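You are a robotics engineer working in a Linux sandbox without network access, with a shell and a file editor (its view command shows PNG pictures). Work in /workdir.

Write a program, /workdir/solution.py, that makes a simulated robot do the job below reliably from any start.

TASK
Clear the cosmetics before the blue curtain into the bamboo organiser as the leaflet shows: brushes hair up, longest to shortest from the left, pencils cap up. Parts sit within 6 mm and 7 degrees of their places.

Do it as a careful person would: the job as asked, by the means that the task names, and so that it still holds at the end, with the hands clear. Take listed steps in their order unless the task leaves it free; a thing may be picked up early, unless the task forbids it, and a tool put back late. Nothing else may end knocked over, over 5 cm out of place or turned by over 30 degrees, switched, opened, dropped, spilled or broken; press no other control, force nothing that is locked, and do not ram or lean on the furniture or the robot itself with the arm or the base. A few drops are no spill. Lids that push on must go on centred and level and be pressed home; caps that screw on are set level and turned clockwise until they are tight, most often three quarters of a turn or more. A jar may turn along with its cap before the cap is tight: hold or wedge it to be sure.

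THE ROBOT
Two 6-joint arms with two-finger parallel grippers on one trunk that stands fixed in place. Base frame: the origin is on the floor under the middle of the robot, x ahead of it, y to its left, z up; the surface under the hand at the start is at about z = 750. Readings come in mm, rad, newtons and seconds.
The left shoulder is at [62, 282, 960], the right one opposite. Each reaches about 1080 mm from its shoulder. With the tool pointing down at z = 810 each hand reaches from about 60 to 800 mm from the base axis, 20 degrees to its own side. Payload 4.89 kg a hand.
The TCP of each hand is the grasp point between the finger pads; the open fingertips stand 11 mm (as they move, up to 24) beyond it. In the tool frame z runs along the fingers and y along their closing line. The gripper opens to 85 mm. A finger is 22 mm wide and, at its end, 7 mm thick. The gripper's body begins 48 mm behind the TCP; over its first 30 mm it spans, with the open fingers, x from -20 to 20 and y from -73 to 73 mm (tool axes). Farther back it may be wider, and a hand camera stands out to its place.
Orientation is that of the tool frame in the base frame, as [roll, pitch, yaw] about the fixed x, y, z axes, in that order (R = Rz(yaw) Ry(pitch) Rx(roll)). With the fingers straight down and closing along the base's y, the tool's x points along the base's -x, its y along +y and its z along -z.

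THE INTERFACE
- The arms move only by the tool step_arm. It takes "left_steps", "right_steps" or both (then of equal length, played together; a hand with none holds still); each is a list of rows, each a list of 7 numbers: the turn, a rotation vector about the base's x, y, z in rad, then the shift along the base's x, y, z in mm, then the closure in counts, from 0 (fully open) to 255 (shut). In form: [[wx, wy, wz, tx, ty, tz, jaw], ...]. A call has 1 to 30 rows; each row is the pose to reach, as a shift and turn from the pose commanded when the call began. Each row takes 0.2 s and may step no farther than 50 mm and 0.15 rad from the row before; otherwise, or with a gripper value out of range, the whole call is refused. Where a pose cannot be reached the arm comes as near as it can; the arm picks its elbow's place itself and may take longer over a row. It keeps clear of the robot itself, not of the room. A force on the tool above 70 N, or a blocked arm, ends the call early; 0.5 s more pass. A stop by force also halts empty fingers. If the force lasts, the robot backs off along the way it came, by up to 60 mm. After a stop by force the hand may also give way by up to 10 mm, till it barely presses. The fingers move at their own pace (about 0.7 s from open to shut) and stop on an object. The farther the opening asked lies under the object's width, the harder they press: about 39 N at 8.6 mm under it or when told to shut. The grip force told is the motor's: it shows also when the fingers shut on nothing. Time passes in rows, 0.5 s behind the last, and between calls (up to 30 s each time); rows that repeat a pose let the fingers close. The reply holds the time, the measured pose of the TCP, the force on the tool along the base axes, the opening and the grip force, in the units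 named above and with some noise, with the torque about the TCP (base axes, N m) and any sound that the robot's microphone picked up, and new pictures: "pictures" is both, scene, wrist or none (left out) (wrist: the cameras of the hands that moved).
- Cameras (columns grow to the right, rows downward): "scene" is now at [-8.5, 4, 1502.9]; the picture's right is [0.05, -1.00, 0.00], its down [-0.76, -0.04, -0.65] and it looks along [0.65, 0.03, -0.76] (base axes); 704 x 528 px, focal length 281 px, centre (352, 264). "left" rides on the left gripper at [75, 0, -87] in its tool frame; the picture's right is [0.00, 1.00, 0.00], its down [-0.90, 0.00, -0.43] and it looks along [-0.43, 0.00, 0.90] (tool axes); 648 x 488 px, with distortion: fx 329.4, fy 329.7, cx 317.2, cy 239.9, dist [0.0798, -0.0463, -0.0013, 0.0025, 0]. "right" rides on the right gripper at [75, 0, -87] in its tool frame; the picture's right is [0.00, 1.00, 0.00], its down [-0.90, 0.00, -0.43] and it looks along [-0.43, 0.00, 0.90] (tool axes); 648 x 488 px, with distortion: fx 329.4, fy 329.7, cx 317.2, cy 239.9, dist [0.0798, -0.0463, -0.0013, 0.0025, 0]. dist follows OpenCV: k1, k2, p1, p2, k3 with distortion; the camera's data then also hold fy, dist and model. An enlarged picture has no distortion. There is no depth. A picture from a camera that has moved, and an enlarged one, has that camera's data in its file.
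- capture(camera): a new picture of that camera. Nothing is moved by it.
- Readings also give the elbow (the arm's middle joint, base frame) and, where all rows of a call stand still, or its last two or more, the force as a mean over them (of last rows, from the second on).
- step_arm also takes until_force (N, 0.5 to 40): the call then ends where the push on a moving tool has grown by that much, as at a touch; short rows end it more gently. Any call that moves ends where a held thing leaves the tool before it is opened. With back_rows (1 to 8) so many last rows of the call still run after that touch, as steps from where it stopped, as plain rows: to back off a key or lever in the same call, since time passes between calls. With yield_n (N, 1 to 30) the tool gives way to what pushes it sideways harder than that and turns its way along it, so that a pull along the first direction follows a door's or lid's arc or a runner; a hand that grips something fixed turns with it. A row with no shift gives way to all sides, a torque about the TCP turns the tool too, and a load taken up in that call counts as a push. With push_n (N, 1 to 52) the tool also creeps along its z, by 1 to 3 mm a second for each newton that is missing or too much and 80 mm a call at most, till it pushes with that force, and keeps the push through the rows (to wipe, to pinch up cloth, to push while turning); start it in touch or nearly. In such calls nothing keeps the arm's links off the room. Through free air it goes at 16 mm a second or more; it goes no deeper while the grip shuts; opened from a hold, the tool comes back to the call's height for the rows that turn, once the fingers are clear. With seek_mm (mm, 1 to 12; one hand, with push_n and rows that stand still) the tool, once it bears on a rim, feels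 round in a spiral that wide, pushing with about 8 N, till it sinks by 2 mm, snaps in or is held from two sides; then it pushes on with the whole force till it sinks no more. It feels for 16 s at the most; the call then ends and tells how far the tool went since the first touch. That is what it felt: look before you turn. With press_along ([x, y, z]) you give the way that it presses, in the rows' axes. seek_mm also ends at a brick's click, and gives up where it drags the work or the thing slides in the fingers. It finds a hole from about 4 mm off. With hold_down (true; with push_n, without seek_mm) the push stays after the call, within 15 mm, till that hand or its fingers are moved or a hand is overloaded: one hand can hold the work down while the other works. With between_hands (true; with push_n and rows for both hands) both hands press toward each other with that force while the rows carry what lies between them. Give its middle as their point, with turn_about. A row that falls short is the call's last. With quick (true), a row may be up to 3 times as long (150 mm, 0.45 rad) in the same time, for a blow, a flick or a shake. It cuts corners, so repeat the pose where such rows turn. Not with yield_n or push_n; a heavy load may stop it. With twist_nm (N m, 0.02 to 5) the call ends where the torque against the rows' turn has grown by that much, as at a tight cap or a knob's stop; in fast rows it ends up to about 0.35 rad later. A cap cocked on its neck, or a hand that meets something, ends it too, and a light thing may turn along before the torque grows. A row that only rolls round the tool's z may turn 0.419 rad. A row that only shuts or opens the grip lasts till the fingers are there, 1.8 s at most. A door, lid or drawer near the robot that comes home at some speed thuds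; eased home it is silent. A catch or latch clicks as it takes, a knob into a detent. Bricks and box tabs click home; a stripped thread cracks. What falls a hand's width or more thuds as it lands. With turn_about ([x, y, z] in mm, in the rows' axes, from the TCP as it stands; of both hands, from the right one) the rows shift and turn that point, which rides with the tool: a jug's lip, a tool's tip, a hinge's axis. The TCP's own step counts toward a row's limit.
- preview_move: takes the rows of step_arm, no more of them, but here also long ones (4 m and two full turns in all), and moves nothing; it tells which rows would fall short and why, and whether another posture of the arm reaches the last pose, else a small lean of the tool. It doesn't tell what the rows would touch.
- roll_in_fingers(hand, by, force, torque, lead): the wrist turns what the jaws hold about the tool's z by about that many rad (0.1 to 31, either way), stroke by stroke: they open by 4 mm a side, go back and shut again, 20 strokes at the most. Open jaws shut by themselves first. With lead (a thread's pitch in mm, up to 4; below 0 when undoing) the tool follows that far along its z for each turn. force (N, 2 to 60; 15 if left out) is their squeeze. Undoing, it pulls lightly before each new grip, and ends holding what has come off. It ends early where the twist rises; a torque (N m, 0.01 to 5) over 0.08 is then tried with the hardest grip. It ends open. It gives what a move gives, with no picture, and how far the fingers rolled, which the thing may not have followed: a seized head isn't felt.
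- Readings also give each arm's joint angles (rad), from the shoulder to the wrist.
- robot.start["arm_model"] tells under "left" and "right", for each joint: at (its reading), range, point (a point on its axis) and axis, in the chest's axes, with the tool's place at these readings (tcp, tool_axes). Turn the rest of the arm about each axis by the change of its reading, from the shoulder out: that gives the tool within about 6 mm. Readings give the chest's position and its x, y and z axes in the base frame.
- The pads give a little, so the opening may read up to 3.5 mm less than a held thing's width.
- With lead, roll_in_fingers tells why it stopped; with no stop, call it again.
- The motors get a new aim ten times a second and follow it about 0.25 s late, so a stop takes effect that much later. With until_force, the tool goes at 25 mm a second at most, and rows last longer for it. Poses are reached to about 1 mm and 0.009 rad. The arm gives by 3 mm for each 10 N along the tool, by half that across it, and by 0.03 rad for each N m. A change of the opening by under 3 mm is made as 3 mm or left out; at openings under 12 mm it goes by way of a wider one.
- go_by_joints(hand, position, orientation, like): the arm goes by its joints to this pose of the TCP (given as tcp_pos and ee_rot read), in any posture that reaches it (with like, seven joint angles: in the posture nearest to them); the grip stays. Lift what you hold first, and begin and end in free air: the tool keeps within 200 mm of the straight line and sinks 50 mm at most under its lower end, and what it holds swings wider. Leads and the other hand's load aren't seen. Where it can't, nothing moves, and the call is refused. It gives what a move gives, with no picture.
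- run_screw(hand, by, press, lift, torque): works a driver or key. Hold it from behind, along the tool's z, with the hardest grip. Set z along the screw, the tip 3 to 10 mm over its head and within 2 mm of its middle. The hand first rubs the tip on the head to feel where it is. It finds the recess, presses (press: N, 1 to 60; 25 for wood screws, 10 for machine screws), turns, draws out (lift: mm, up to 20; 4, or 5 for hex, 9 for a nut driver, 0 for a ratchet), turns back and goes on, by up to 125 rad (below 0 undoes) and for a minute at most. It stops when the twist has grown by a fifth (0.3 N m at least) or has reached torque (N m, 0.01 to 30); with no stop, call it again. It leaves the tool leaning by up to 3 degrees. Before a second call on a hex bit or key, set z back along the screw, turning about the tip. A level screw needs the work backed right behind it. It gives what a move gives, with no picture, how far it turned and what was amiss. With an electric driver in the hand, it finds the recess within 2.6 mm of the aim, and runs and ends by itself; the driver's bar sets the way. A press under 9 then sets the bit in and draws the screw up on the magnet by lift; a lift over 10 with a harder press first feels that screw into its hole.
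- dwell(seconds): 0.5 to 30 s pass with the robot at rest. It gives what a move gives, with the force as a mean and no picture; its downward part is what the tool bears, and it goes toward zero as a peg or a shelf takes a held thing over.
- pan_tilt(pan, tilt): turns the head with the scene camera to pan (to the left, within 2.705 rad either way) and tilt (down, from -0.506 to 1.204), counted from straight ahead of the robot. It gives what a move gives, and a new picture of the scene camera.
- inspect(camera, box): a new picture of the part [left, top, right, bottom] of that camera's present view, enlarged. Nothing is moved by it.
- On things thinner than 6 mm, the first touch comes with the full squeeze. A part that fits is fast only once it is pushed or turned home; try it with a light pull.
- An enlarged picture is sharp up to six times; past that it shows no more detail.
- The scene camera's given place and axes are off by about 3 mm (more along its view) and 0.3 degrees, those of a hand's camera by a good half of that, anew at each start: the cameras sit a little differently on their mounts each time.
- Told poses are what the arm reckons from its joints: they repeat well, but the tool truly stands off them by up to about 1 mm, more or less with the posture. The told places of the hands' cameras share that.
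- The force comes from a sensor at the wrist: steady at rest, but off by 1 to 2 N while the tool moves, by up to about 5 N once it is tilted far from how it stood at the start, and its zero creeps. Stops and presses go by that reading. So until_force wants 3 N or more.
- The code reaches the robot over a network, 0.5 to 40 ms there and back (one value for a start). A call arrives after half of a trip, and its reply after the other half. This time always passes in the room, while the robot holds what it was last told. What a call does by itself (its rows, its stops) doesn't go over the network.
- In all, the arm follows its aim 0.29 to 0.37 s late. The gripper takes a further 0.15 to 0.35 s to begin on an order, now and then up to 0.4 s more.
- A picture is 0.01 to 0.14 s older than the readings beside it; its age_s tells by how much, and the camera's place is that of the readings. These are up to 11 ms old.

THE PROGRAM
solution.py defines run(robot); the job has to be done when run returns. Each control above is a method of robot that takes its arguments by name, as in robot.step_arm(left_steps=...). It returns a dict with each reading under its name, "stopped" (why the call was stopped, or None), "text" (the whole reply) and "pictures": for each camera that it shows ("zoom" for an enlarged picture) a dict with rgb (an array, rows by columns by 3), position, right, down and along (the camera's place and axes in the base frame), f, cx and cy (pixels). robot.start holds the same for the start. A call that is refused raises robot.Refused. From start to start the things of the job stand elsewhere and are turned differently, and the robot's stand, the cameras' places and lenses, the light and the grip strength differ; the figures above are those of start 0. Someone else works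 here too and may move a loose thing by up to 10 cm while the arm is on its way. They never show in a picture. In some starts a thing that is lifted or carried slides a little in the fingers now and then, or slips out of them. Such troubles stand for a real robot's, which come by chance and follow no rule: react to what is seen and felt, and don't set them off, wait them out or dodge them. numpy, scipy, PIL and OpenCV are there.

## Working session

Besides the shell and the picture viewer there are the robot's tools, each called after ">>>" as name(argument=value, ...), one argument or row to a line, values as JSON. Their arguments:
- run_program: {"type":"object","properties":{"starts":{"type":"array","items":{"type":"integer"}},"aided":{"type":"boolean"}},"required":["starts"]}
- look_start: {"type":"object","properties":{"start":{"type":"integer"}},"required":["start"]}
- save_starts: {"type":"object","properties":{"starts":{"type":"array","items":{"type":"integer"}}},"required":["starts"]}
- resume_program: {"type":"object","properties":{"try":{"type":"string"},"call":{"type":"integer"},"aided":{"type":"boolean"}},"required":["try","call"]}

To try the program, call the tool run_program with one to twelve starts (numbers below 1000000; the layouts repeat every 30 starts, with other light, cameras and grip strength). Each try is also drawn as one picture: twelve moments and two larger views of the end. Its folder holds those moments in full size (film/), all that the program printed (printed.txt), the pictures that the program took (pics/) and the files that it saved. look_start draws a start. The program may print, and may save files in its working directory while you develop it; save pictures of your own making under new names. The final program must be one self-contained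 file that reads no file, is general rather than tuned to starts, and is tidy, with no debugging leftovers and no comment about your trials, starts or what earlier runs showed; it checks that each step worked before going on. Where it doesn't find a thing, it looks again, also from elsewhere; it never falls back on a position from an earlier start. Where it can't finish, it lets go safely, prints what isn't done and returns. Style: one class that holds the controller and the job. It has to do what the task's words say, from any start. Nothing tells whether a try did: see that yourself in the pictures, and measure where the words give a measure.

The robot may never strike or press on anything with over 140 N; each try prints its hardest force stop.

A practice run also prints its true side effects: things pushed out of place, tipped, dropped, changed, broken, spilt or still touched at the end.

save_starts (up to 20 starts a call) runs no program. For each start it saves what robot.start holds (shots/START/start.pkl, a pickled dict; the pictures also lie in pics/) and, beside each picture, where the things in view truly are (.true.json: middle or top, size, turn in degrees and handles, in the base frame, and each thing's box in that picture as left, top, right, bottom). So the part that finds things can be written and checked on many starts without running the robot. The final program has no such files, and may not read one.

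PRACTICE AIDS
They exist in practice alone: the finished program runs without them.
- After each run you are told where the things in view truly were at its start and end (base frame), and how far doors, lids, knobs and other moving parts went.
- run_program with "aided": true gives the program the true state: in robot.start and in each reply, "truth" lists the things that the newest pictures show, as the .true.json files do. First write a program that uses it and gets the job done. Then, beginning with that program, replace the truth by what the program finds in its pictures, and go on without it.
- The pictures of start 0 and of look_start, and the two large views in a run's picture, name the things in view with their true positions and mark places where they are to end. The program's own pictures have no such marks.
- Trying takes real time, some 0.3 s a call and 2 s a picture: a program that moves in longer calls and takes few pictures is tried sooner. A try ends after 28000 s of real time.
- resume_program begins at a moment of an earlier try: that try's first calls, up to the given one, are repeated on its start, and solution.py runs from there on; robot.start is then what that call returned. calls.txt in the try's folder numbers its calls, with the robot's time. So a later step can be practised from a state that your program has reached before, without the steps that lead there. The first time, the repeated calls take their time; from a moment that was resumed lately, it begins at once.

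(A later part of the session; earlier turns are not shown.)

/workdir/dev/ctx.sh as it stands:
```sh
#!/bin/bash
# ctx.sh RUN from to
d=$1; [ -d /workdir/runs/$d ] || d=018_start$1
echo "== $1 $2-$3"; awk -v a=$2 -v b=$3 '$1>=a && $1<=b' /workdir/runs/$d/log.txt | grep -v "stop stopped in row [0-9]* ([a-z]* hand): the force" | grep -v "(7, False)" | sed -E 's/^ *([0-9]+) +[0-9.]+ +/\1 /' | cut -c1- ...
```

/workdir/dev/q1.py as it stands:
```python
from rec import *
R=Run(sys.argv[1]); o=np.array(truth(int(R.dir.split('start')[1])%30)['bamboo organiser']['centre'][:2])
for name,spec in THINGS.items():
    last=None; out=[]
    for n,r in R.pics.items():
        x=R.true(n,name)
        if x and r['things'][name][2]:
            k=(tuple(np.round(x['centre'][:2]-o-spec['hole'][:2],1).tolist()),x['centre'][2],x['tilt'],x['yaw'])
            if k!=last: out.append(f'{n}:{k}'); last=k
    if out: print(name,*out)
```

```bash
cd /workdir; export OMP_NUM_THREADS=1 OPENBLAS_NUM_THREADS=1; for r in runs/020_*; do echo -n "${r:14} "; python3 dev/q1.py $r | grep "powder brush" | cut -c13-150 | tr '\n' ' '; grep -h "RELEASE powder" $r/log.txt | cut -c36-; done; dev/ctx.sh 020_start99 489 500 200; dev/ctx.sh 020_start81 368 382 200 | head -20
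```

```text
102  82:((4.0, 3.0), 847.0, 3, 180.0)  foot [-0.7 -0.2  1.3] lean [-0.   0.1]
105  94:((4.0, 2.0), 847.0, 2, -180.0) 320:((4.0, 2.0), 847.0, 3, -180.0)  foot [-0.1 -0.3 -0.3] lean [0.1 0.3]
80  87:((6.0, 1.0), 847.0, 4, -180.0) 107:((6.0, 1.0), 847.0, 4, 180.0)  foot [-0.1 -0.2 -1. ] lean [-0.2  0.1]
81  97:((5.0, 3.0), 847.0, 4, 180.0) 363:((6.0, 3.0), 847.0, 4, 180.0)  foot [-0.3 -0.   0.3] lean [0.1 0. ]
83  80:((6.0, 1.0), 847.0, 4, -180.0)  foot [-1.  -0.3 -1.4] lean [0.1 0.2]
84  94:((5.0, 1.0), 847.0, 3, 179.0) 251:((5.0, 1.0), 847.0, 3, 180.0)  foot [ 0.1 -0.4  0.1] lean [0.1 0.1]
86  97:((5.0, 1.0), 847.0, 2, 180.0)  foot [0.2 0.5 0.4] lean [-0.3 -0.2]
89  95:((5.0, 1.0), 847.0, 2, -179.0)  foot [ 0.4 -0.1  1.1] lean [-0.4 -0. ]
90  83:((5.0, 1.0), 847.0, 3, 180.0)  foot [-0.7  0.7  0.1] lean [ 0.2 -0.4]
93  81:((6.0, 3.0), 847.0, 4, 180.0)  foot [-0.1 -0.6  0.6] lean [0.1 0.3]
94  97:((5.0, 2.0), 847.0, 3, -180.0) 367:((5.0, 2.0), 847.0, 3, 180.0)  foot [-0.5  0.2 -0.3] lean [0.2 0.2]
99  84:((5.0, 1.0), 847.0, 3, 180.0)  foot [-0.1 -0.4 -0.3] lean [0.1 0.2]
== 020_start99 489-500
489 fit_resting face powder jar (2.5, False) d [-1.2 -0.1 -0. ] score 0.67 share 1.00 true-est [-0.3 -0.6 -3.9] tilt 0 yaw -140.0
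489 fit_leaning face powder jar () d [-1.2 -0.1 -0. ] score 0.67 share 1.00 true-est [-0.3 -0.6 -3.9] tilt 0 yaw -140.0
489 WITHDRAW face powder jar None w 70.5 59.5
489 PLAN foundation bottle -> ('foundation bottle', 'left', 'room 8.0 gap 48', array([809.5,  77.4, 792. ,  16.1,  -0. ,  -0. ]), None) 0.0s
491 fit_resting foundation bottle (8, False) d [-0.   0.1  0. ] score 0.72 share 1.00 true-est [-0.5 -0.5 -5. ] tilt 0 yaw -75.0
492 fit_resting foundation bottle (1.5, False) d [ 0.  -0.2  0. ] score 0.67 share 1.00 true-est [-0.5 -0.3 -5. ] tilt 0 yaw -75.0
495 feel (4.5, 4.0) False left to go [-0.1  0.3  0.1] F [ 0.4 -0.5  0.5]
496 GRASP foundation bottle True w 34.0 59.5
497 stop stopped in row 8 (left hand): the held thing left the tool; the comman [] [766.5 103.4 828.4] [ 1.2 -1.1  1.6] 22.8
497 INSERT foundation bottle False w 22.8 59.5
498 not at left [ 2.5 -0.5 12.6] [632.3 145.4 812.   29.8   0.   -0. ]
498 LOSE foundation bottle
498 LAY_DOWN foundation bottle None w 22.5 59.5
498 PUT_ASIDE foundation bottle None w 22.5 59.5
499 not at left [ -2.2   0.3 -12.2] [ 400.  540. 1120.    0.   -0.    0.]
== 020_start81 368-382
369 feel (4.5, 4.0) False left to go [-0.2 -0.   0.3] F [ 1.6 -1.  -0.6]
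370 feel (0.8,) True left to go [-0.1 -0.2  3.7] F [ 1.3 -0.4  0. ]
372 GRASP lip liner True w 8.4 24.8
375 organiser [-0.7  0.4  0. ] yaw 2.5 sup 0.49 [661.2 364.2  -0.1]
377 feel (1.2, 4.0) False left to go [-0.3  0.4  0.4] F [ 0.3 -2.9  1. ]
378 feel (4.0, 7.0) False left to go [ 0.3 -0.8 -0.1] F [ 0.2 -3.1  0.7]
379 feel (0.8, 3.0) True left to go [0.3 0.3 7.4] F [ 0.3 -3.   1.6]
380 RELEASE lip liner foot [ 0.5  0.7 -0.5] lean [-0.2 -0.3]
380 INSERT lip liner True w 14.3 24.8
382 fit_leaning lip liner () d [ 0.  -0.1 -0. ] score 0.58 share 1.00 true-est [-0.5  0.4 -2.4] tilt 0 yaw -78.0
382 WITHDRAW lip liner None w 14.3 24.8
382 PLAN toner bottle -> ('toner bottle', 'right', 'room 8.0 gap 65', array([ 818. , -433.1,  849. ,   -9.9,   59.8,    0. ]), array([631.9,  -6.4, 835.5])) 0.1s
382 NOROUTE left [697.6 169.  854.9   1.8   1.1  -0. ] [ 400.  540. 1120.    0.   -0.    0.]
382 GRASP toner bottle False w 14.3 24.8
382 PLAN toner bottle -> ('toner bottle', 'right', 'room 8.0 gap 65', array([ 819.1, -430.6,  849. ,  -39.8,   59.8,    0. ]), array([631.9,  -6.4, 835.5])) 0.1s
382 NOROUTE left [697.6 169.  854.9   1.8   1.1  -0. ] [ 400.  540. 1120.    0.   -0.    0.]
382 GRASP toner bottle False w 14.3 24.8
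382 PLAN toner bottle -> ('toner bottle', 'right', 'room 8.0 gap 65', array([ 818. , -433.1,  849. ,   -9.9,   59.8,    0. ]), array([631.9,  -6.4, 835.5])) 0.1s
382 NOROUTE left [697.6 169.  854.9   1.8   1.1  -0. ] [ 400.  540. 1120.    0.   -0.    0.]
```

```bash
cd /workdir; ls; wc src/*.py; ls dev; cat src/a_tables.py
```

```text
__pycache__
dev
mont.py
pics
runs
shots
solution.py
src
start0
tab.py
  143  1108  7523 src/a_tables.py
   84   388  2808 src/b_geom.py
  449  2981 22314 src/ca_see.py
   98   665  5232 src/cb_organiser.py
  234  1594 11212 src/d_body.py
   68   449  3150 src/e_plan.py
   44   237  1860 src/g_class.py
  200  1354 11535 src/h_planner.py
   67   403  3661 src/i_move.py
  256  1412 12954 src/j_look.py
  180   915  8680 src/k_handle.py
 1823 11506 90929 total
b1.py
b2.py
b3.py
b4.py
b5.py
b6.py
b7.py
base.py
bench.py
black.pkl
build.sh
built.py
cal.pkl
ctx.sh
e1.py
e2.py
e3.py
e4.py
h1.py
h10.py
h11.py
h2.py
h3.py
h4.py
h5.py
h6.py
h7.py
h8.py
h9.py
k1.py
k2.py
k3.py
k4.py
k5.py
k6.py
lab.pkl
lib.py
looks.pkl
o1.py
o2.py
p1.py
p2.py
p3.py
pre.pkl
pv.py
q1.py
q2.py
r1.py
r2.py
rec.py
routes
s1.py
s10.py
s11.py
s12.py
s13.py
s14.py
s15.py
s16.py
s2.py
s3.py
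s4.py
s5.py
s6.py
s7.py
s8.py
s9.py
seq.py
sub.py
t1.py
t10.py
t11.py
t2.py
t3.py
t4.py
t5.py
t6.py
t7.py
t8.py
t9.py
tune.py
v1.py
x1.py
x2.py
x3.py
x4.py
"""Sorts the cosmetics into the bamboo organiser.

The head camera finds the things, the hand cameras measure them before each grip. The left hand
sets everything into its hole; what it cannot take directly is first laid out in front of it.
Lengths are in mm, angles in rad. A pose is a 4 x 4 matrix; a thing's own z runs from its foot
to its top (hair, cap or lid).
"""
import itertools
from collections import namedtuple
from types import SimpleNamespace

import cv2
import numpy as np
from scipy.optimize import least_squares
from scipy.sparse import coo_matrix, csgraph
from scipy.spatial import cKDTree
from scipy.spatial.transform import Rotation

TABLE = 750.0
FLOOR = 756.0  # bottom of the organiser's holes
EDGE = -128.0  # x of the table's front edge, from the organiser's middle
UP = np.array([0.0, 0.0, 1.0])
SIDES = ('left', 'right')
OTHER = {'left': 'right', 'right': 'left'}
PARKED = {'left': (400, 540, 1120), 'right': (400, -560, 1100)}
CRUISE = 1000.0  # an empty hand travels above everything that may stand on the table
OPEN_AIR = (480.0, 0.0)  # routes give way toward here, off the curtain and the shelf
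LIKELY = 0.33  # least quality of a find
PRESENT = 0.36  # least outline score of a thing that is where it was expected
SNUG = 2.0  # slack under which a grip is taken only for want of a better one
GOOD_GRIP = 2.5  # merit at which a search for something better ends

# The organiser's steps: two corners, from its middle, and the height of the top.
TIERS = (((-100, -170), (2, 170), 768), ((2, -170), (52, 24), 796),
         ((2, 24), (100, 170), 790), ((52, -170), (100, 24), 816))

# Where the hands stand to measure the organiser: place from its middle, yaw and tilt.
LEFT_STANDS = (((-10, -50, 990), 1.1, 0.0), ((-20, 0, 990), 0.0, 0.0),
               ((-35, -60, 920), 0.0, 0.7), ((-20, 20, 990), -1.1, 0.0))
RIGHT_STANDS = (((0, -210, 1000), 1.5, 0.45), ((-110, -190, 1000), 0.8, 0.45))

# Where the left hand stands to see what is in the organiser.
CHECK_STANDS = (((-40, -80, 960), 0.0, 0.75), ((-40, 70, 960), 0.3, 0.75), ((-10, -120, 1010), 0.6, 0.4))

# Corners of the room above the table that the head camera searches, from the organiser's middle.
TABLE_SPAN = ((-128, -170, 750), (200, -170, 800), (-128, -830, 750), (190, -830, 920))

# Points on the table over which the hands search, from the organiser's middle.
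STATIONS = ((60, -290, 750), (90, -510, 750), (70, -730, 750))

# Where to try in turn, from the middle of a hole, if a thing meets the rim.
NUDGES = ((0, 0, 0), (2, 0, 0), (-2, 0, 0), (0, 2, 0), (0, -2, 0))

# The things in the leaflet's order. parts: (upper end, lower radius, upper radius, tint) from
# the foot up. hole: (x, y, rim height, radius) from the organiser's middle. rest: height of the
# axis at foot and top when lying. grip: the stretch that may be held. turns: how many equal
# turns about its axis fit the leaflet, where the leaflet shows one. slant: shift and turn from
# upright in which a thing that is slack in its hole is left, so that it leans least.
THINGS = {
    'powder brush': dict(
        parts=[(89, 2.8, 6.6, 'mint'), (120.5, 6.6, 6.1, 'mint'), (158.5, 5.8, 5.8, 'teal'),
               (184, 8.5, 10.0, 'tan')],
        hole=(77, 4, 816, 7.8), rest=(2.8, 11.4), grip=(90, 140),
        slant=((1.4, 0.6, 0), (-0.011, 0.026, 0))),
    'eyeliner brush': dict(
        parts=[(90, 1.3, 2.8, 'black'), (131, 2.8, 2.7, 'black'), (162.5, 2.7, 1.9, 'metal'),
               (173, 1.9, 1.5, None)],
        hole=(77, -27, 816, 4.6), rest=(1.5, 3.8), grip=(78, 135), ferrule=131),
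    'eyebrow brush': dict(
        parts=[(119.5, 5.7, 5.7, 'blue'), (159.5, 5.2, 3.2, 'blue'), (169, 3.0, 3.0, None)],
        hole=(77, -58, 816, 7.2), rest=(5.6, 5.6), grip=(78, 112)),
    'blush brush': dict(
        parts=[(90, 6.4, 7.1, 'white'), (127, 6.7, 7.5, 'plum'), (162, 9.5, 10.5, 'black')],
        hole=(77, -89, 816, 8.5), rest=(6.3, 7.7), grip=(78, 112)),
    'lip brush': dict(
        parts=[(71, 1.7, 3.5, 'black'), (100.5, 3.5, 3.3, 'black'), (139.5, 3.3, 3.3, 'metal'),
               (151, 3.0, 2.5, None)],
        hole=(77, -120, 816, 5.3), rest=(3.0, 3.8), grip=(76, 122), ferrule=100.5),
    'eyeshadow brush': dict(
        parts=[(58, 2.2, 4.8, 'black'), (76.5, 4.8, 4.4, 'black'), (120.5, 4.7, 4.7, 'metal'),
               (131, 4.5, 4.0, None)],
        hole=(77, -151, 816, 6.5), rest=(4.8, 4.8), grip=(76, 104), ferrule=76.5),
    'lip balm': dict(
        parts=[(44, 6.9, 6.9, 'mint'), (77, 6.9, 6.9, 'mint')], square=True,
        hole=(26, -5, 796, 9.4), rest=(7.0, 7.0), grip=(56, 64), seam=44, turns=4),
    'eyeliner pen': dict(
        parts=[(104, 4.2, 4.2, 'black')],
        hole=(26, -55, 796, 5.8), rest=(4.2, 4.2), grip=(56, 84), seam=73),
    'eyebrow pencil': dict(
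        parts=[(82, 4.7, 4.7, 'plum')],
        hole=(26, -115, 796, 6.5), rest=(4.7, 4.7), grip=(56, 68), seam=57.5),
    'lip liner': dict(
        parts=[(89, 4.2, 4.2, 'metal')],
        hole=(26, -138, 796, 6.5), rest=(4.2, 4.2), grip=(56, 72), seam=62.5),
    'toner bottle': dict(
        parts=[(130, 24.7, 24.7, 'sky'), (171, 25.3, 25.3, 'sky')],
        hole=(52, 134, 790, 26.2), grip=(96, 116)),
    'lotion pump bottle': dict(
        parts=[(114, 25.0, 25.0, 'sky'), (119, 25.0, 22.5, 'sky'), (124.5, 22.5, 17.0, 'sky'),
               (143, 17.0, 17.0, 'sky'), (154, 4.5, 4.5, None), (165, 10.0, 10.0, 'white')],
        hole=(52, 64, 790, 26.6), grip=(88, 104), nozzle=(36, 159.3), turns=1,
        slant=((0, 0, 0), (0, 0, -0.022))),
    'face cream jar': dict(
        parts=[(31, 35.0, 35.0, 'lilac'), (49, 36.3, 36.3, None)],
        hole=(-50, 122, 768, 36.5), grip=(40, 44)),
    'cleansing balm jar': dict(
        parts=[(28, 30.7, 30.7, 'teal'), (42, 37.0, 36.9, 'aqua'), (47, 36.9, 33.5, 'aqua'),
               (53, 33.5, 16.0, 'aqua')], lobes=0.037,
        hole=(-50, 30, 768, 33.5), grip=(36, 40)),
    'face powder jar': dict(
        parts=[(46.5, 30.6, 30.6, 'white')],
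        hole=(-50, -56.5, 768, 32.5), grip=(37, 41)),
    'foundation bottle': dict(
        parts=[(43, 17.0, 17.0, None), (64, 11.3, 11.3, None)], square=True,
        looks=[(10.5, 0.1, 0.1, None), (35.5, 12.4, 12.4, 'tan'), (42, 12.4, 11.3, 'tan'),
               (64, 11.3, 11.3, None)],
        hole=(-50, -132.5, 768, 25.0), grip=(42, 46), turns=1),
}

# Colours as ranges of (brightness, red, blue, purple), in log units against the bare table.
# Black is told by its contrast with what lies around it.
ANY = (-9, 9)
TINTS = {
    'metal': ((0.45, 9), (-0.25, 9), (-0.12, 9), (-0.05, 9)),
    'plum': ((-0.4, 0.85), (-0.1, 9), (-0.05, 9), (0.13, 9)),
    'white': ((0.85, 9), (-0.12, 0.06), (-0.1, 0.1), ANY),
    'lilac': ((0.5, 9), (-0.1, 0.06), (0.06, 0.25), ANY),
    'tan': ((0.0, 9), (0.02, 9), (-9, -0.11), ANY),
    'mint': ((0.75, 9), (-0.32, -0.17), (-0.16, 0.01), ANY),
    'teal': ((0.0, 1.2), (-9, -0.33), (-0.2, 0.18), ANY),
    'aqua': ((0.5, 9), (-9, -0.36), (-0.1, 0.3), ANY),
    'sky': ((0.55, 9), (-0.52, -0.26), (0.12, 0.3), ANY),
    'blue': ((0.0, 9), (-9, -0.6), (0.28, 9), ANY),
}

# The order of searching: plain things first, so that they can be masked; look-alikes together.
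SEARCH_ORDER = (
    ('toner bottle', 'lotion pump bottle'),
    ('face cream jar', 'cleansing balm jar', 'face powder jar', 'foundation bottle'),
    ('powder brush', 'eyebrow brush', 'blush brush', 'lip balm'),
    ('eyeliner brush', 'lip brush', 'eyeshadow brush', 'eyebrow pencil', 'lip liner'),
    ('eyeliner pen',),
)
```

```bash
cd /workdir; cat src/g_class.py src/h_planner.py src/i_move.py
```

```text
# ---------------------------------------------------------------- the job

class Tidier:
    """Holds the controller, what is known of the table, and the steps of the job."""

    def __init__(self, robot):
        self.robot = robot
        self.readings = dict(robot.start)
        self.things = [Thing(name) for name in THINGS]
        self.gap = {'left': 85.0, 'right': 85.0}
        self.mount = {'left': np.zeros(6), 'right': np.zeros(6), 'scene': np.zeros(6)}
        self.home = None  # where the organiser was first found; the room is laid out from it
        self.site = None  # where the organiser is now
        self.site_known = False
        self.head = None  # the head camera's whole view
        self.failed = {'left': [], 'right': []}  # tool poses of grips that did not work
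        self.doubtful = True  # whether something has left the place where it was known

    def loose(self):
        return [thing for thing in self.things if thing.pose is not None and not thing.stowed]

    def missing(self):
        return [thing for thing in self.things if thing.pose is None and thing.held is None]

    def move_site(self, site):
        """Notes a new place of the organiser, and with it of what stands in it."""
        for thing in self.things:
            if thing.stowed:
                thing.pose = site @ np.linalg.inv(self.site) @ thing.pose
        self.site = site

    def in_hole(self, thing):
        return thing.pose is not None and near(thing.pose, self.seat(thing), 10, np.pi)

    def lose(self, thing):
        thing.pose, thing.held, thing.stowed, thing.measured = None, None, False, False
        self.doubtful = True

    def reject(self, thing):
        """Gives up a place at which a close look does not show the thing."""
        thing.decoys += [] if thing.measured else [middle(thing)]
        self.lose(thing)

    # ------------------------------------------------------------ planning

    def obstacles(self, *but):
        if self.home is None:
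            return []
        solids = room_solids(self.home) + organiser_solids(self.site)
        for thing in self.things:
            if thing.pose is not None and thing not in but:
                solids += thing_solids(thing, thing.pose, 2.0 if thing.stowed else 1.0)
        return solids

    def seat(self, thing):
        """The thing's pose in its hole."""
        return self.site @ pose((*thing.hole[:2], FLOOR)) @ pose(*thing.slant)

    def grips(self, side, thing, at, to_stand, solids):
        """The grips that this hand can reach freely, best first."""
        tools, costs = grip_options(thing, at, to_stand)
        failures = sum(near(tools, tool, 30, 0.35) for tool in self.failed[side])
        costs += np.where(failures < 2, 2.0 * failures, np.inf)
        own = [] if thing.lies else thing_solids(thing, at, -1.0)
        found = []
        for tight in (False, True):
            gap = opening(thing, tight)
            room = clearance(side, tools, gap, solids[1:], lifts=(0, 9, 25, 50, look_height(thing)), enough=8.0)
            room[clearance(side, tools, gap, solids[:1] + own, lifts=(1, 25, 50, 75), enough=1.0) < 0] = -99
            found += [SimpleNamespace(side=side, to_stand=to_stand, index=k, tool=tools[k], gap=gap,
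                                      room=room[k], merit=min(room[k], 6) - costs[k] - 2.5 * tight)
                      for k in np.flatnonzero((room >= 0) & np.isfinite(costs))]
            if found and max(grip.room for grip in found) > 3:
                break
        return sorted(found, key=lambda grip: -grip.merit)

    def seating(self, thing, held, solids):
        """The best tool pose that has the held thing in its hole, and the slack there."""
        count = thing.turns or 36
        tools = np.array([self.seat(thing) @ spin(2 * np.pi * k / count) @ np.linalg.inv(held)
                          for k in range(count)])
        room = clearance('left', tools, opening(thing, True), solids,
                         lifts=(0, thing.depth / 2, thing.depth + 12), enough=8.0)
        room[~arm_balls('left', drawn_back(thing, tools))[1]] = -99
        yaws = np.arctan2(-tools[:, 0, 1], tools[:, 1, 1])
        best = np.argmax(np.minimum(room, 6) - 1.5 * np.abs(yaws) - 50 * (room < 0))
        return tools[best], room[best]

    def plan_stow(self, thing, at, solids):
        """The left hand's best move that takes a thing resting at a pose straight to its hole."""
        best = None
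        for grip in self.grips('left', thing, at, True, solids):
            if best and grip.merit <= best.merit:
                break
            room = self.seating(thing, np.linalg.inv(grip.tool) @ at, solids)[1]
            merit = grip.merit + 0.7 * (min(room, 5) - 5) - 6 * (min(grip.room, room) < SNUG)
            if room >= 0 and (not best or merit > best.merit):
                best = Move(thing, grip, None, min(grip.room, room), merit)
        return best

    def free_spots(self, thing, at, solids):
        """Poses on the clear front of the table for a thing taken up at a pose, best first."""
        yaws = np.arange(0, 2 * np.pi, np.pi / 6)
        grid = np.array(list(itertools.product(range(-90, 91, 20), range(-620, -219, 25), yaws)))
        places = carry(self.home, grid * (1, 1, 0))
        turned = {yaw: resting_pose(thing, 0, 0, yaw) for yaw in yaws}
        spots = np.array([shifted(turned[yaw], place) for place, yaw in zip(places, grid[:, 2])])
        balls = placed_balls(spots, thing_balls(thing)[::1 if thing.lies else 3])
        edge = (balls[..., 0] - balls[..., 3]).min(1) - self.home[0, 3] - EDGE
        room = np.minimum(slack(balls, solids[1:], 35.0), edge - 8)
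        costs = np.hypot(grid[:, 0] + 20, grid[:, 1] + 330) / 8 - room
        costs += 3 * np.abs(wrap(grid[:, 2] - heading(thing, at)))
        return [spots[k] for k in np.argsort(costs, kind='stable') if room[k] > 8]

    def obstacles_then(self, thing):
        """The obstacles as they will be when it is this thing's turn."""
        earlier = [other for other in self.things[:self.things.index(thing)] if not other.stowed]
        return self.obstacles(thing, *earlier) + [
            part for other in earlier for part in thing_solids(other, self.seat(other), 2.0)]

    def ferry_grips(self, thing, solids):
        """The grips of both hands for carrying a thing as it rests, best first."""
        grips = [grip for side in SIDES for grip in self.grips(side, thing, thing.pose, False, solids)]
        return sorted(grips, key=lambda grip: (grip.room < SNUG, -grip.merit - 2 * (grip.side == 'left')))

    def plan_ferry(self, thing, spared=()):
        """A move to a spot, clear of the spared room, from where the left hand can stow the thing."""
        solids, later, onward, best = self.obstacles(thing), self.obstacles_then(thing), {}, None
        grips = self.ferry_grips(thing, solids)
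        spots = self.free_spots(thing, thing.pose, solids + list(spared)) if grips else []
        for grip in grips[:40] if spots else []:
            puts = np.array(spots) @ np.linalg.inv(thing.pose) @ grip.tool
            for k in self.open_spots(grip, puts, solids):
                key = np.round(spots[k] if thing.lies or thing.turns else spots[k][:, 3], 2).tobytes()
                if key not in onward and len(onward) < 150:
                    onward[key] = self.plan_stow(thing, spots[k], later)
                then = onward.get(key)
                if then and (not best or then.merit + grip.merit > best.merit):
                    best = Move(thing, grip, spots[k], min(grip.room, then.room), then.merit + grip.merit)
                if then and then.merit > GOOD_GRIP:
                    return best
        return best

    @staticmethod
    def open_spots(grip, puts, solids):
        """Yields the indices of the tool poses at which this grip can let go."""
        for first in range(0, len(puts), 100):
            room = clearance(grip.side, puts[first:first + 100], grip.gap, solids[1:],
                             lifts=(0, 25, 60), enough=8.0)
            yield from first + np.flatnonzero(room > 5)

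    def easy_grip(self, thing, solids):
        return next((grip for grip in self.ferry_grips(thing, solids) if grip.room >= SNUG), None)

    def blockers(self, thing):
        """Yields the least groups of neighbours that keep the hand off a thing, each with a grip."""
        shape = placed_balls(thing.pose[None], thing_balls(thing))
        others = sorted((other for other in self.loose() if other is not thing),
                        key=lambda other: slack(shape, thing_solids(other, other.pose), 150.0)[0])
        enough = []
        for count in range(1, 5):
            for group in itertools.combinations(others[:5], count):
                if not any(smaller <= set(group) for smaller in enough):
                    grip = self.easy_grip(thing, self.obstacles(thing, *group))
                    if grip:
                        enough.append(set(group))
                        yield group, grip

    def plan_clearing(self, thing, spared=(), depth=2):
        """The next move that gets a thing to a free spot: it, or first what is in its way."""
        if depth and not self.easy_grip(thing, self.obstacles(thing)):
            for group, grip in self.blockers(thing):
                room = [*spared, *hand_solids(grip.tool, grip.gap)]
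                for deeper, other in itertools.product(range(depth), group):
                    aside = self.plan_clearing(other, room, deeper)
                    if aside and aside.grip.room >= SNUG:
                        return aside
        return self.plan_ferry(thing, spared)

    def next_move(self, thing):
        """What to lift next so that this thing gets stowed, or None."""
        direct = self.plan_stow(thing, thing.pose, self.obstacles(thing))
        if not direct or direct.room < SNUG:
            move = self.plan_clearing(thing)
            if not direct or move and (move.thing is not thing or move.room > direct.room + 1):
                return move
        fixed = self.obstacles(*self.loose())
        filled = fixed + thing_solids(thing, self.seat(thing), 2.0)
        for other in self.loose():  # none may be shut in once this thing stands in its hole
            if (other is not thing and np.linalg.norm(middle(other) - self.seat(thing)[:3, 3]) < 250
                    and not self.easy_grip(other, filled) and self.ferry_grips(other, fixed)):
                return self.plan_clearing(other) or direct
        return direct

    def low_route(self, side, ends, gap, load):
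        """A clear chain of states on which a load keeps low and above the bare table, or None."""
        solids, balls = self.obstacles(load), placed_balls(load.held[None], thing_balls(load))[0]

        def risk(tools):
            shadow = placed_balls(tools, balls[::3])
            risks = 1 + 10 * ((self.home[0, 3] + EDGE + 60 - shadow[..., 0].mean(1)) / 60).clip(0)
            for height in 12, 48:  # of what it would fall on
                shadow[..., 2] = TABLE + height
                risks += 3 * (1 - slack(shadow, solids[1:], 15.0).clip(0) / 15)
            return risks + 50 * np.exp(-clearance(side, tools, gap, solids, balls).clip(-20) / 4)

        lowest, lifts = ends + np.outer((carry_height(load), 15), np.eye(6)[2]), np.arange(0, 150, 10)
        rooms = [clearance(side, [shifted(tool, lift * UP) for lift in lifts], gap, solids, balls)
                 for tool in to_tools(lowest)]
        for power in 2, 1.4, 1, 3:
            way = safest_way(lowest, lifts[np.argmax(np.array(rooms) > 5, 1)], power, risk)
            if clearance(side, trace(way, 10, 0.05), gap, solids, balls).min() > 3:
                return [ends[0], *way, ends[1]]
        return None

    def high_route(self, side, ends, gaps, load):
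        """A clear chain of states that leads up, across and down, or None."""
        level, spare = (ends[0][2] + carry_height(load), 15) if load else (CRUISE, 0)
        solids, balls = self.obstacles(load), load and placed_balls(load.held[None], thing_balls(load))[0]
        best = 0.0, None

        def room(states, gap, step=15):
            return clearance(side, trace(states, step, 0.07), gap, solids, balls, enough=12.0).min()

        for rise in (0, 25, 55, 90, 140, 200) + (-40, -80) * (load is None):
            overs = [overhead(side, end, max(end[2] + spare, level + rise)) for end in ends]
            if all(room([end, over], gap, 10) >= min(room([end], gap), 2) - 3
                   for end, over, gap in zip(ends, overs, gaps)):
                for across in crossings(side, overs, (0.85, 0.4) if load is None else (0.85,)):
                    least = room(across, gaps[1])
                    if least > best[0]:
                        best = least, [ends[0], *across, ends[1]]
                    if least >= 10:
                        return best[1]
        return best[1]

    def route(self, side, start, goal, gaps, load=None):
        """A clear chain of states between two poses; gaps holds the fingers' opening at both."""
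        ends = np.array([to_state(start), to_state(goal)])
        outward = np.arctan2(*(ends[:, :2] - shoulder(side)[:2]).T[::-1])
        ends[:, 3] = outward + wrap(ends[:, 3] - outward)
        return (load and self.low_route(side, ends, gaps[0], load)) or self.high_route(side, ends, gaps, load)

    # ------------------------------------------------------------ moving

    def tool(self, side):
        """The measured pose of a hand."""
        matrix = pose(self.readings[side + '_tcp_pos'])
        matrix[:3, :3] = Rotation.from_euler('xyz', self.readings[side + '_ee_rot']).as_matrix()
        return matrix

    def play(self, side, tools, gaps=None, **options):
        """Sends the hand through these poses. Returns whether nothing stopped it."""
        gaps = np.broadcast_to(self.gap[side] if gaps is None else gaps, len(tools))
        counts = np.interp(gaps, (0, 5.5, 12, 18.8, 34.8, 52, 68.8, 85),
                           (255, 238, 220, 199, 150, 100, 50, 0))
        for first in range(0, len(tools), 23):  # so few rows turn by less than half a turn
            now, part = self.tool(side), slice(first, first + 23)
            if not near(now, tools[first], 49, 0.148):
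                return False
            turns = Rotation.from_matrix(tools[part, :3, :3] @ now[:3, :3].T).as_rotvec()
            rows = np.column_stack([turns, tools[part, :3, 3] - now[:3, 3], counts[part]])
            self.readings.update(self.robot.step_arm(**{side + '_steps': rows.tolist()}, **options))
            self.gap[side] = float(gaps[part][-1])
            if self.readings['stopped']:
                self.doubtful |= 'until_force' not in options
                self.failed[side] += [tools[-1]] * 2 * ('blocked' in self.readings['stopped'])
                return False
        return True

    def glide(self, side, *goals, step=40.0, gap=None, **options):
        """Moves straight through nearby poses. Returns whether the last one was reached."""
        states = [to_state(self.tool(side))]
        for goal in goals:
            states.append(to_state(goal))
            states[-1][3] = states[-2][3] + wrap(states[-1][3] - states[-2][3])
        return self.play(side, trace(states, step, 0.12), gap, **options) and self.is_at(side, goals[-1])

    def is_at(self, side, goal):
        return near(self.tool(side), goal, 5, 0.05)

    def set_gap(self, side, gap):
        self.play(side, self.tool(side)[None], gap)

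    def feel_down(self, side, goal, step, force=3.0):
        """Creeps toward a pose. Returns whether something was touched on the way."""
        return not self.glide(side, goal, step=step, until_force=force)

    def fly(self, side, goal, load=None, gap=None):
        """Goes to a pose by a clear route, with a thing in the hand or without."""
        gaps = self.readings[side + '_grip_width'], gap or self.readings[side + '_grip_width']
        chain = self.route(side, self.tool(side), goal, gaps, load)
        if chain is None:
            return False
        pace = (42, 0.125) if load is None else (30, 0.11) if load.lies else (15, 0.08)
        up = trace(chain[:2], *pace)
        narrowing = up[-1:] if gaps[1] < gaps[0] - 4 else up[:0]
        on = np.concatenate([narrowing, trace(chain[1:-1], *pace), trace(chain[-2:], min(pace[0], 30), 0.11), [goal]])
        gaps = [self.gap[side]] * len(up) + [gap or self.gap[side]] * len(on)
        return self.play(side, np.concatenate([up, on]), gaps) and self.is_at(side, goal)

    def park(self, *sides):
        """Takes hands out of the head camera's view and the other arm's way."""
        goals = {side: tool_pose(PARKED[side], 0) for side in sides}
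        return all([self.is_at(side, goal) or self.fly(side, goal) for side, goal in goals.items()])

    def travel(self, side, goal, load=None, gap=None):
        """Goes to a pose once the other hand is out of the way."""
        return self.park(OTHER[side]) and self.fly(side, goal, load, gap)
```

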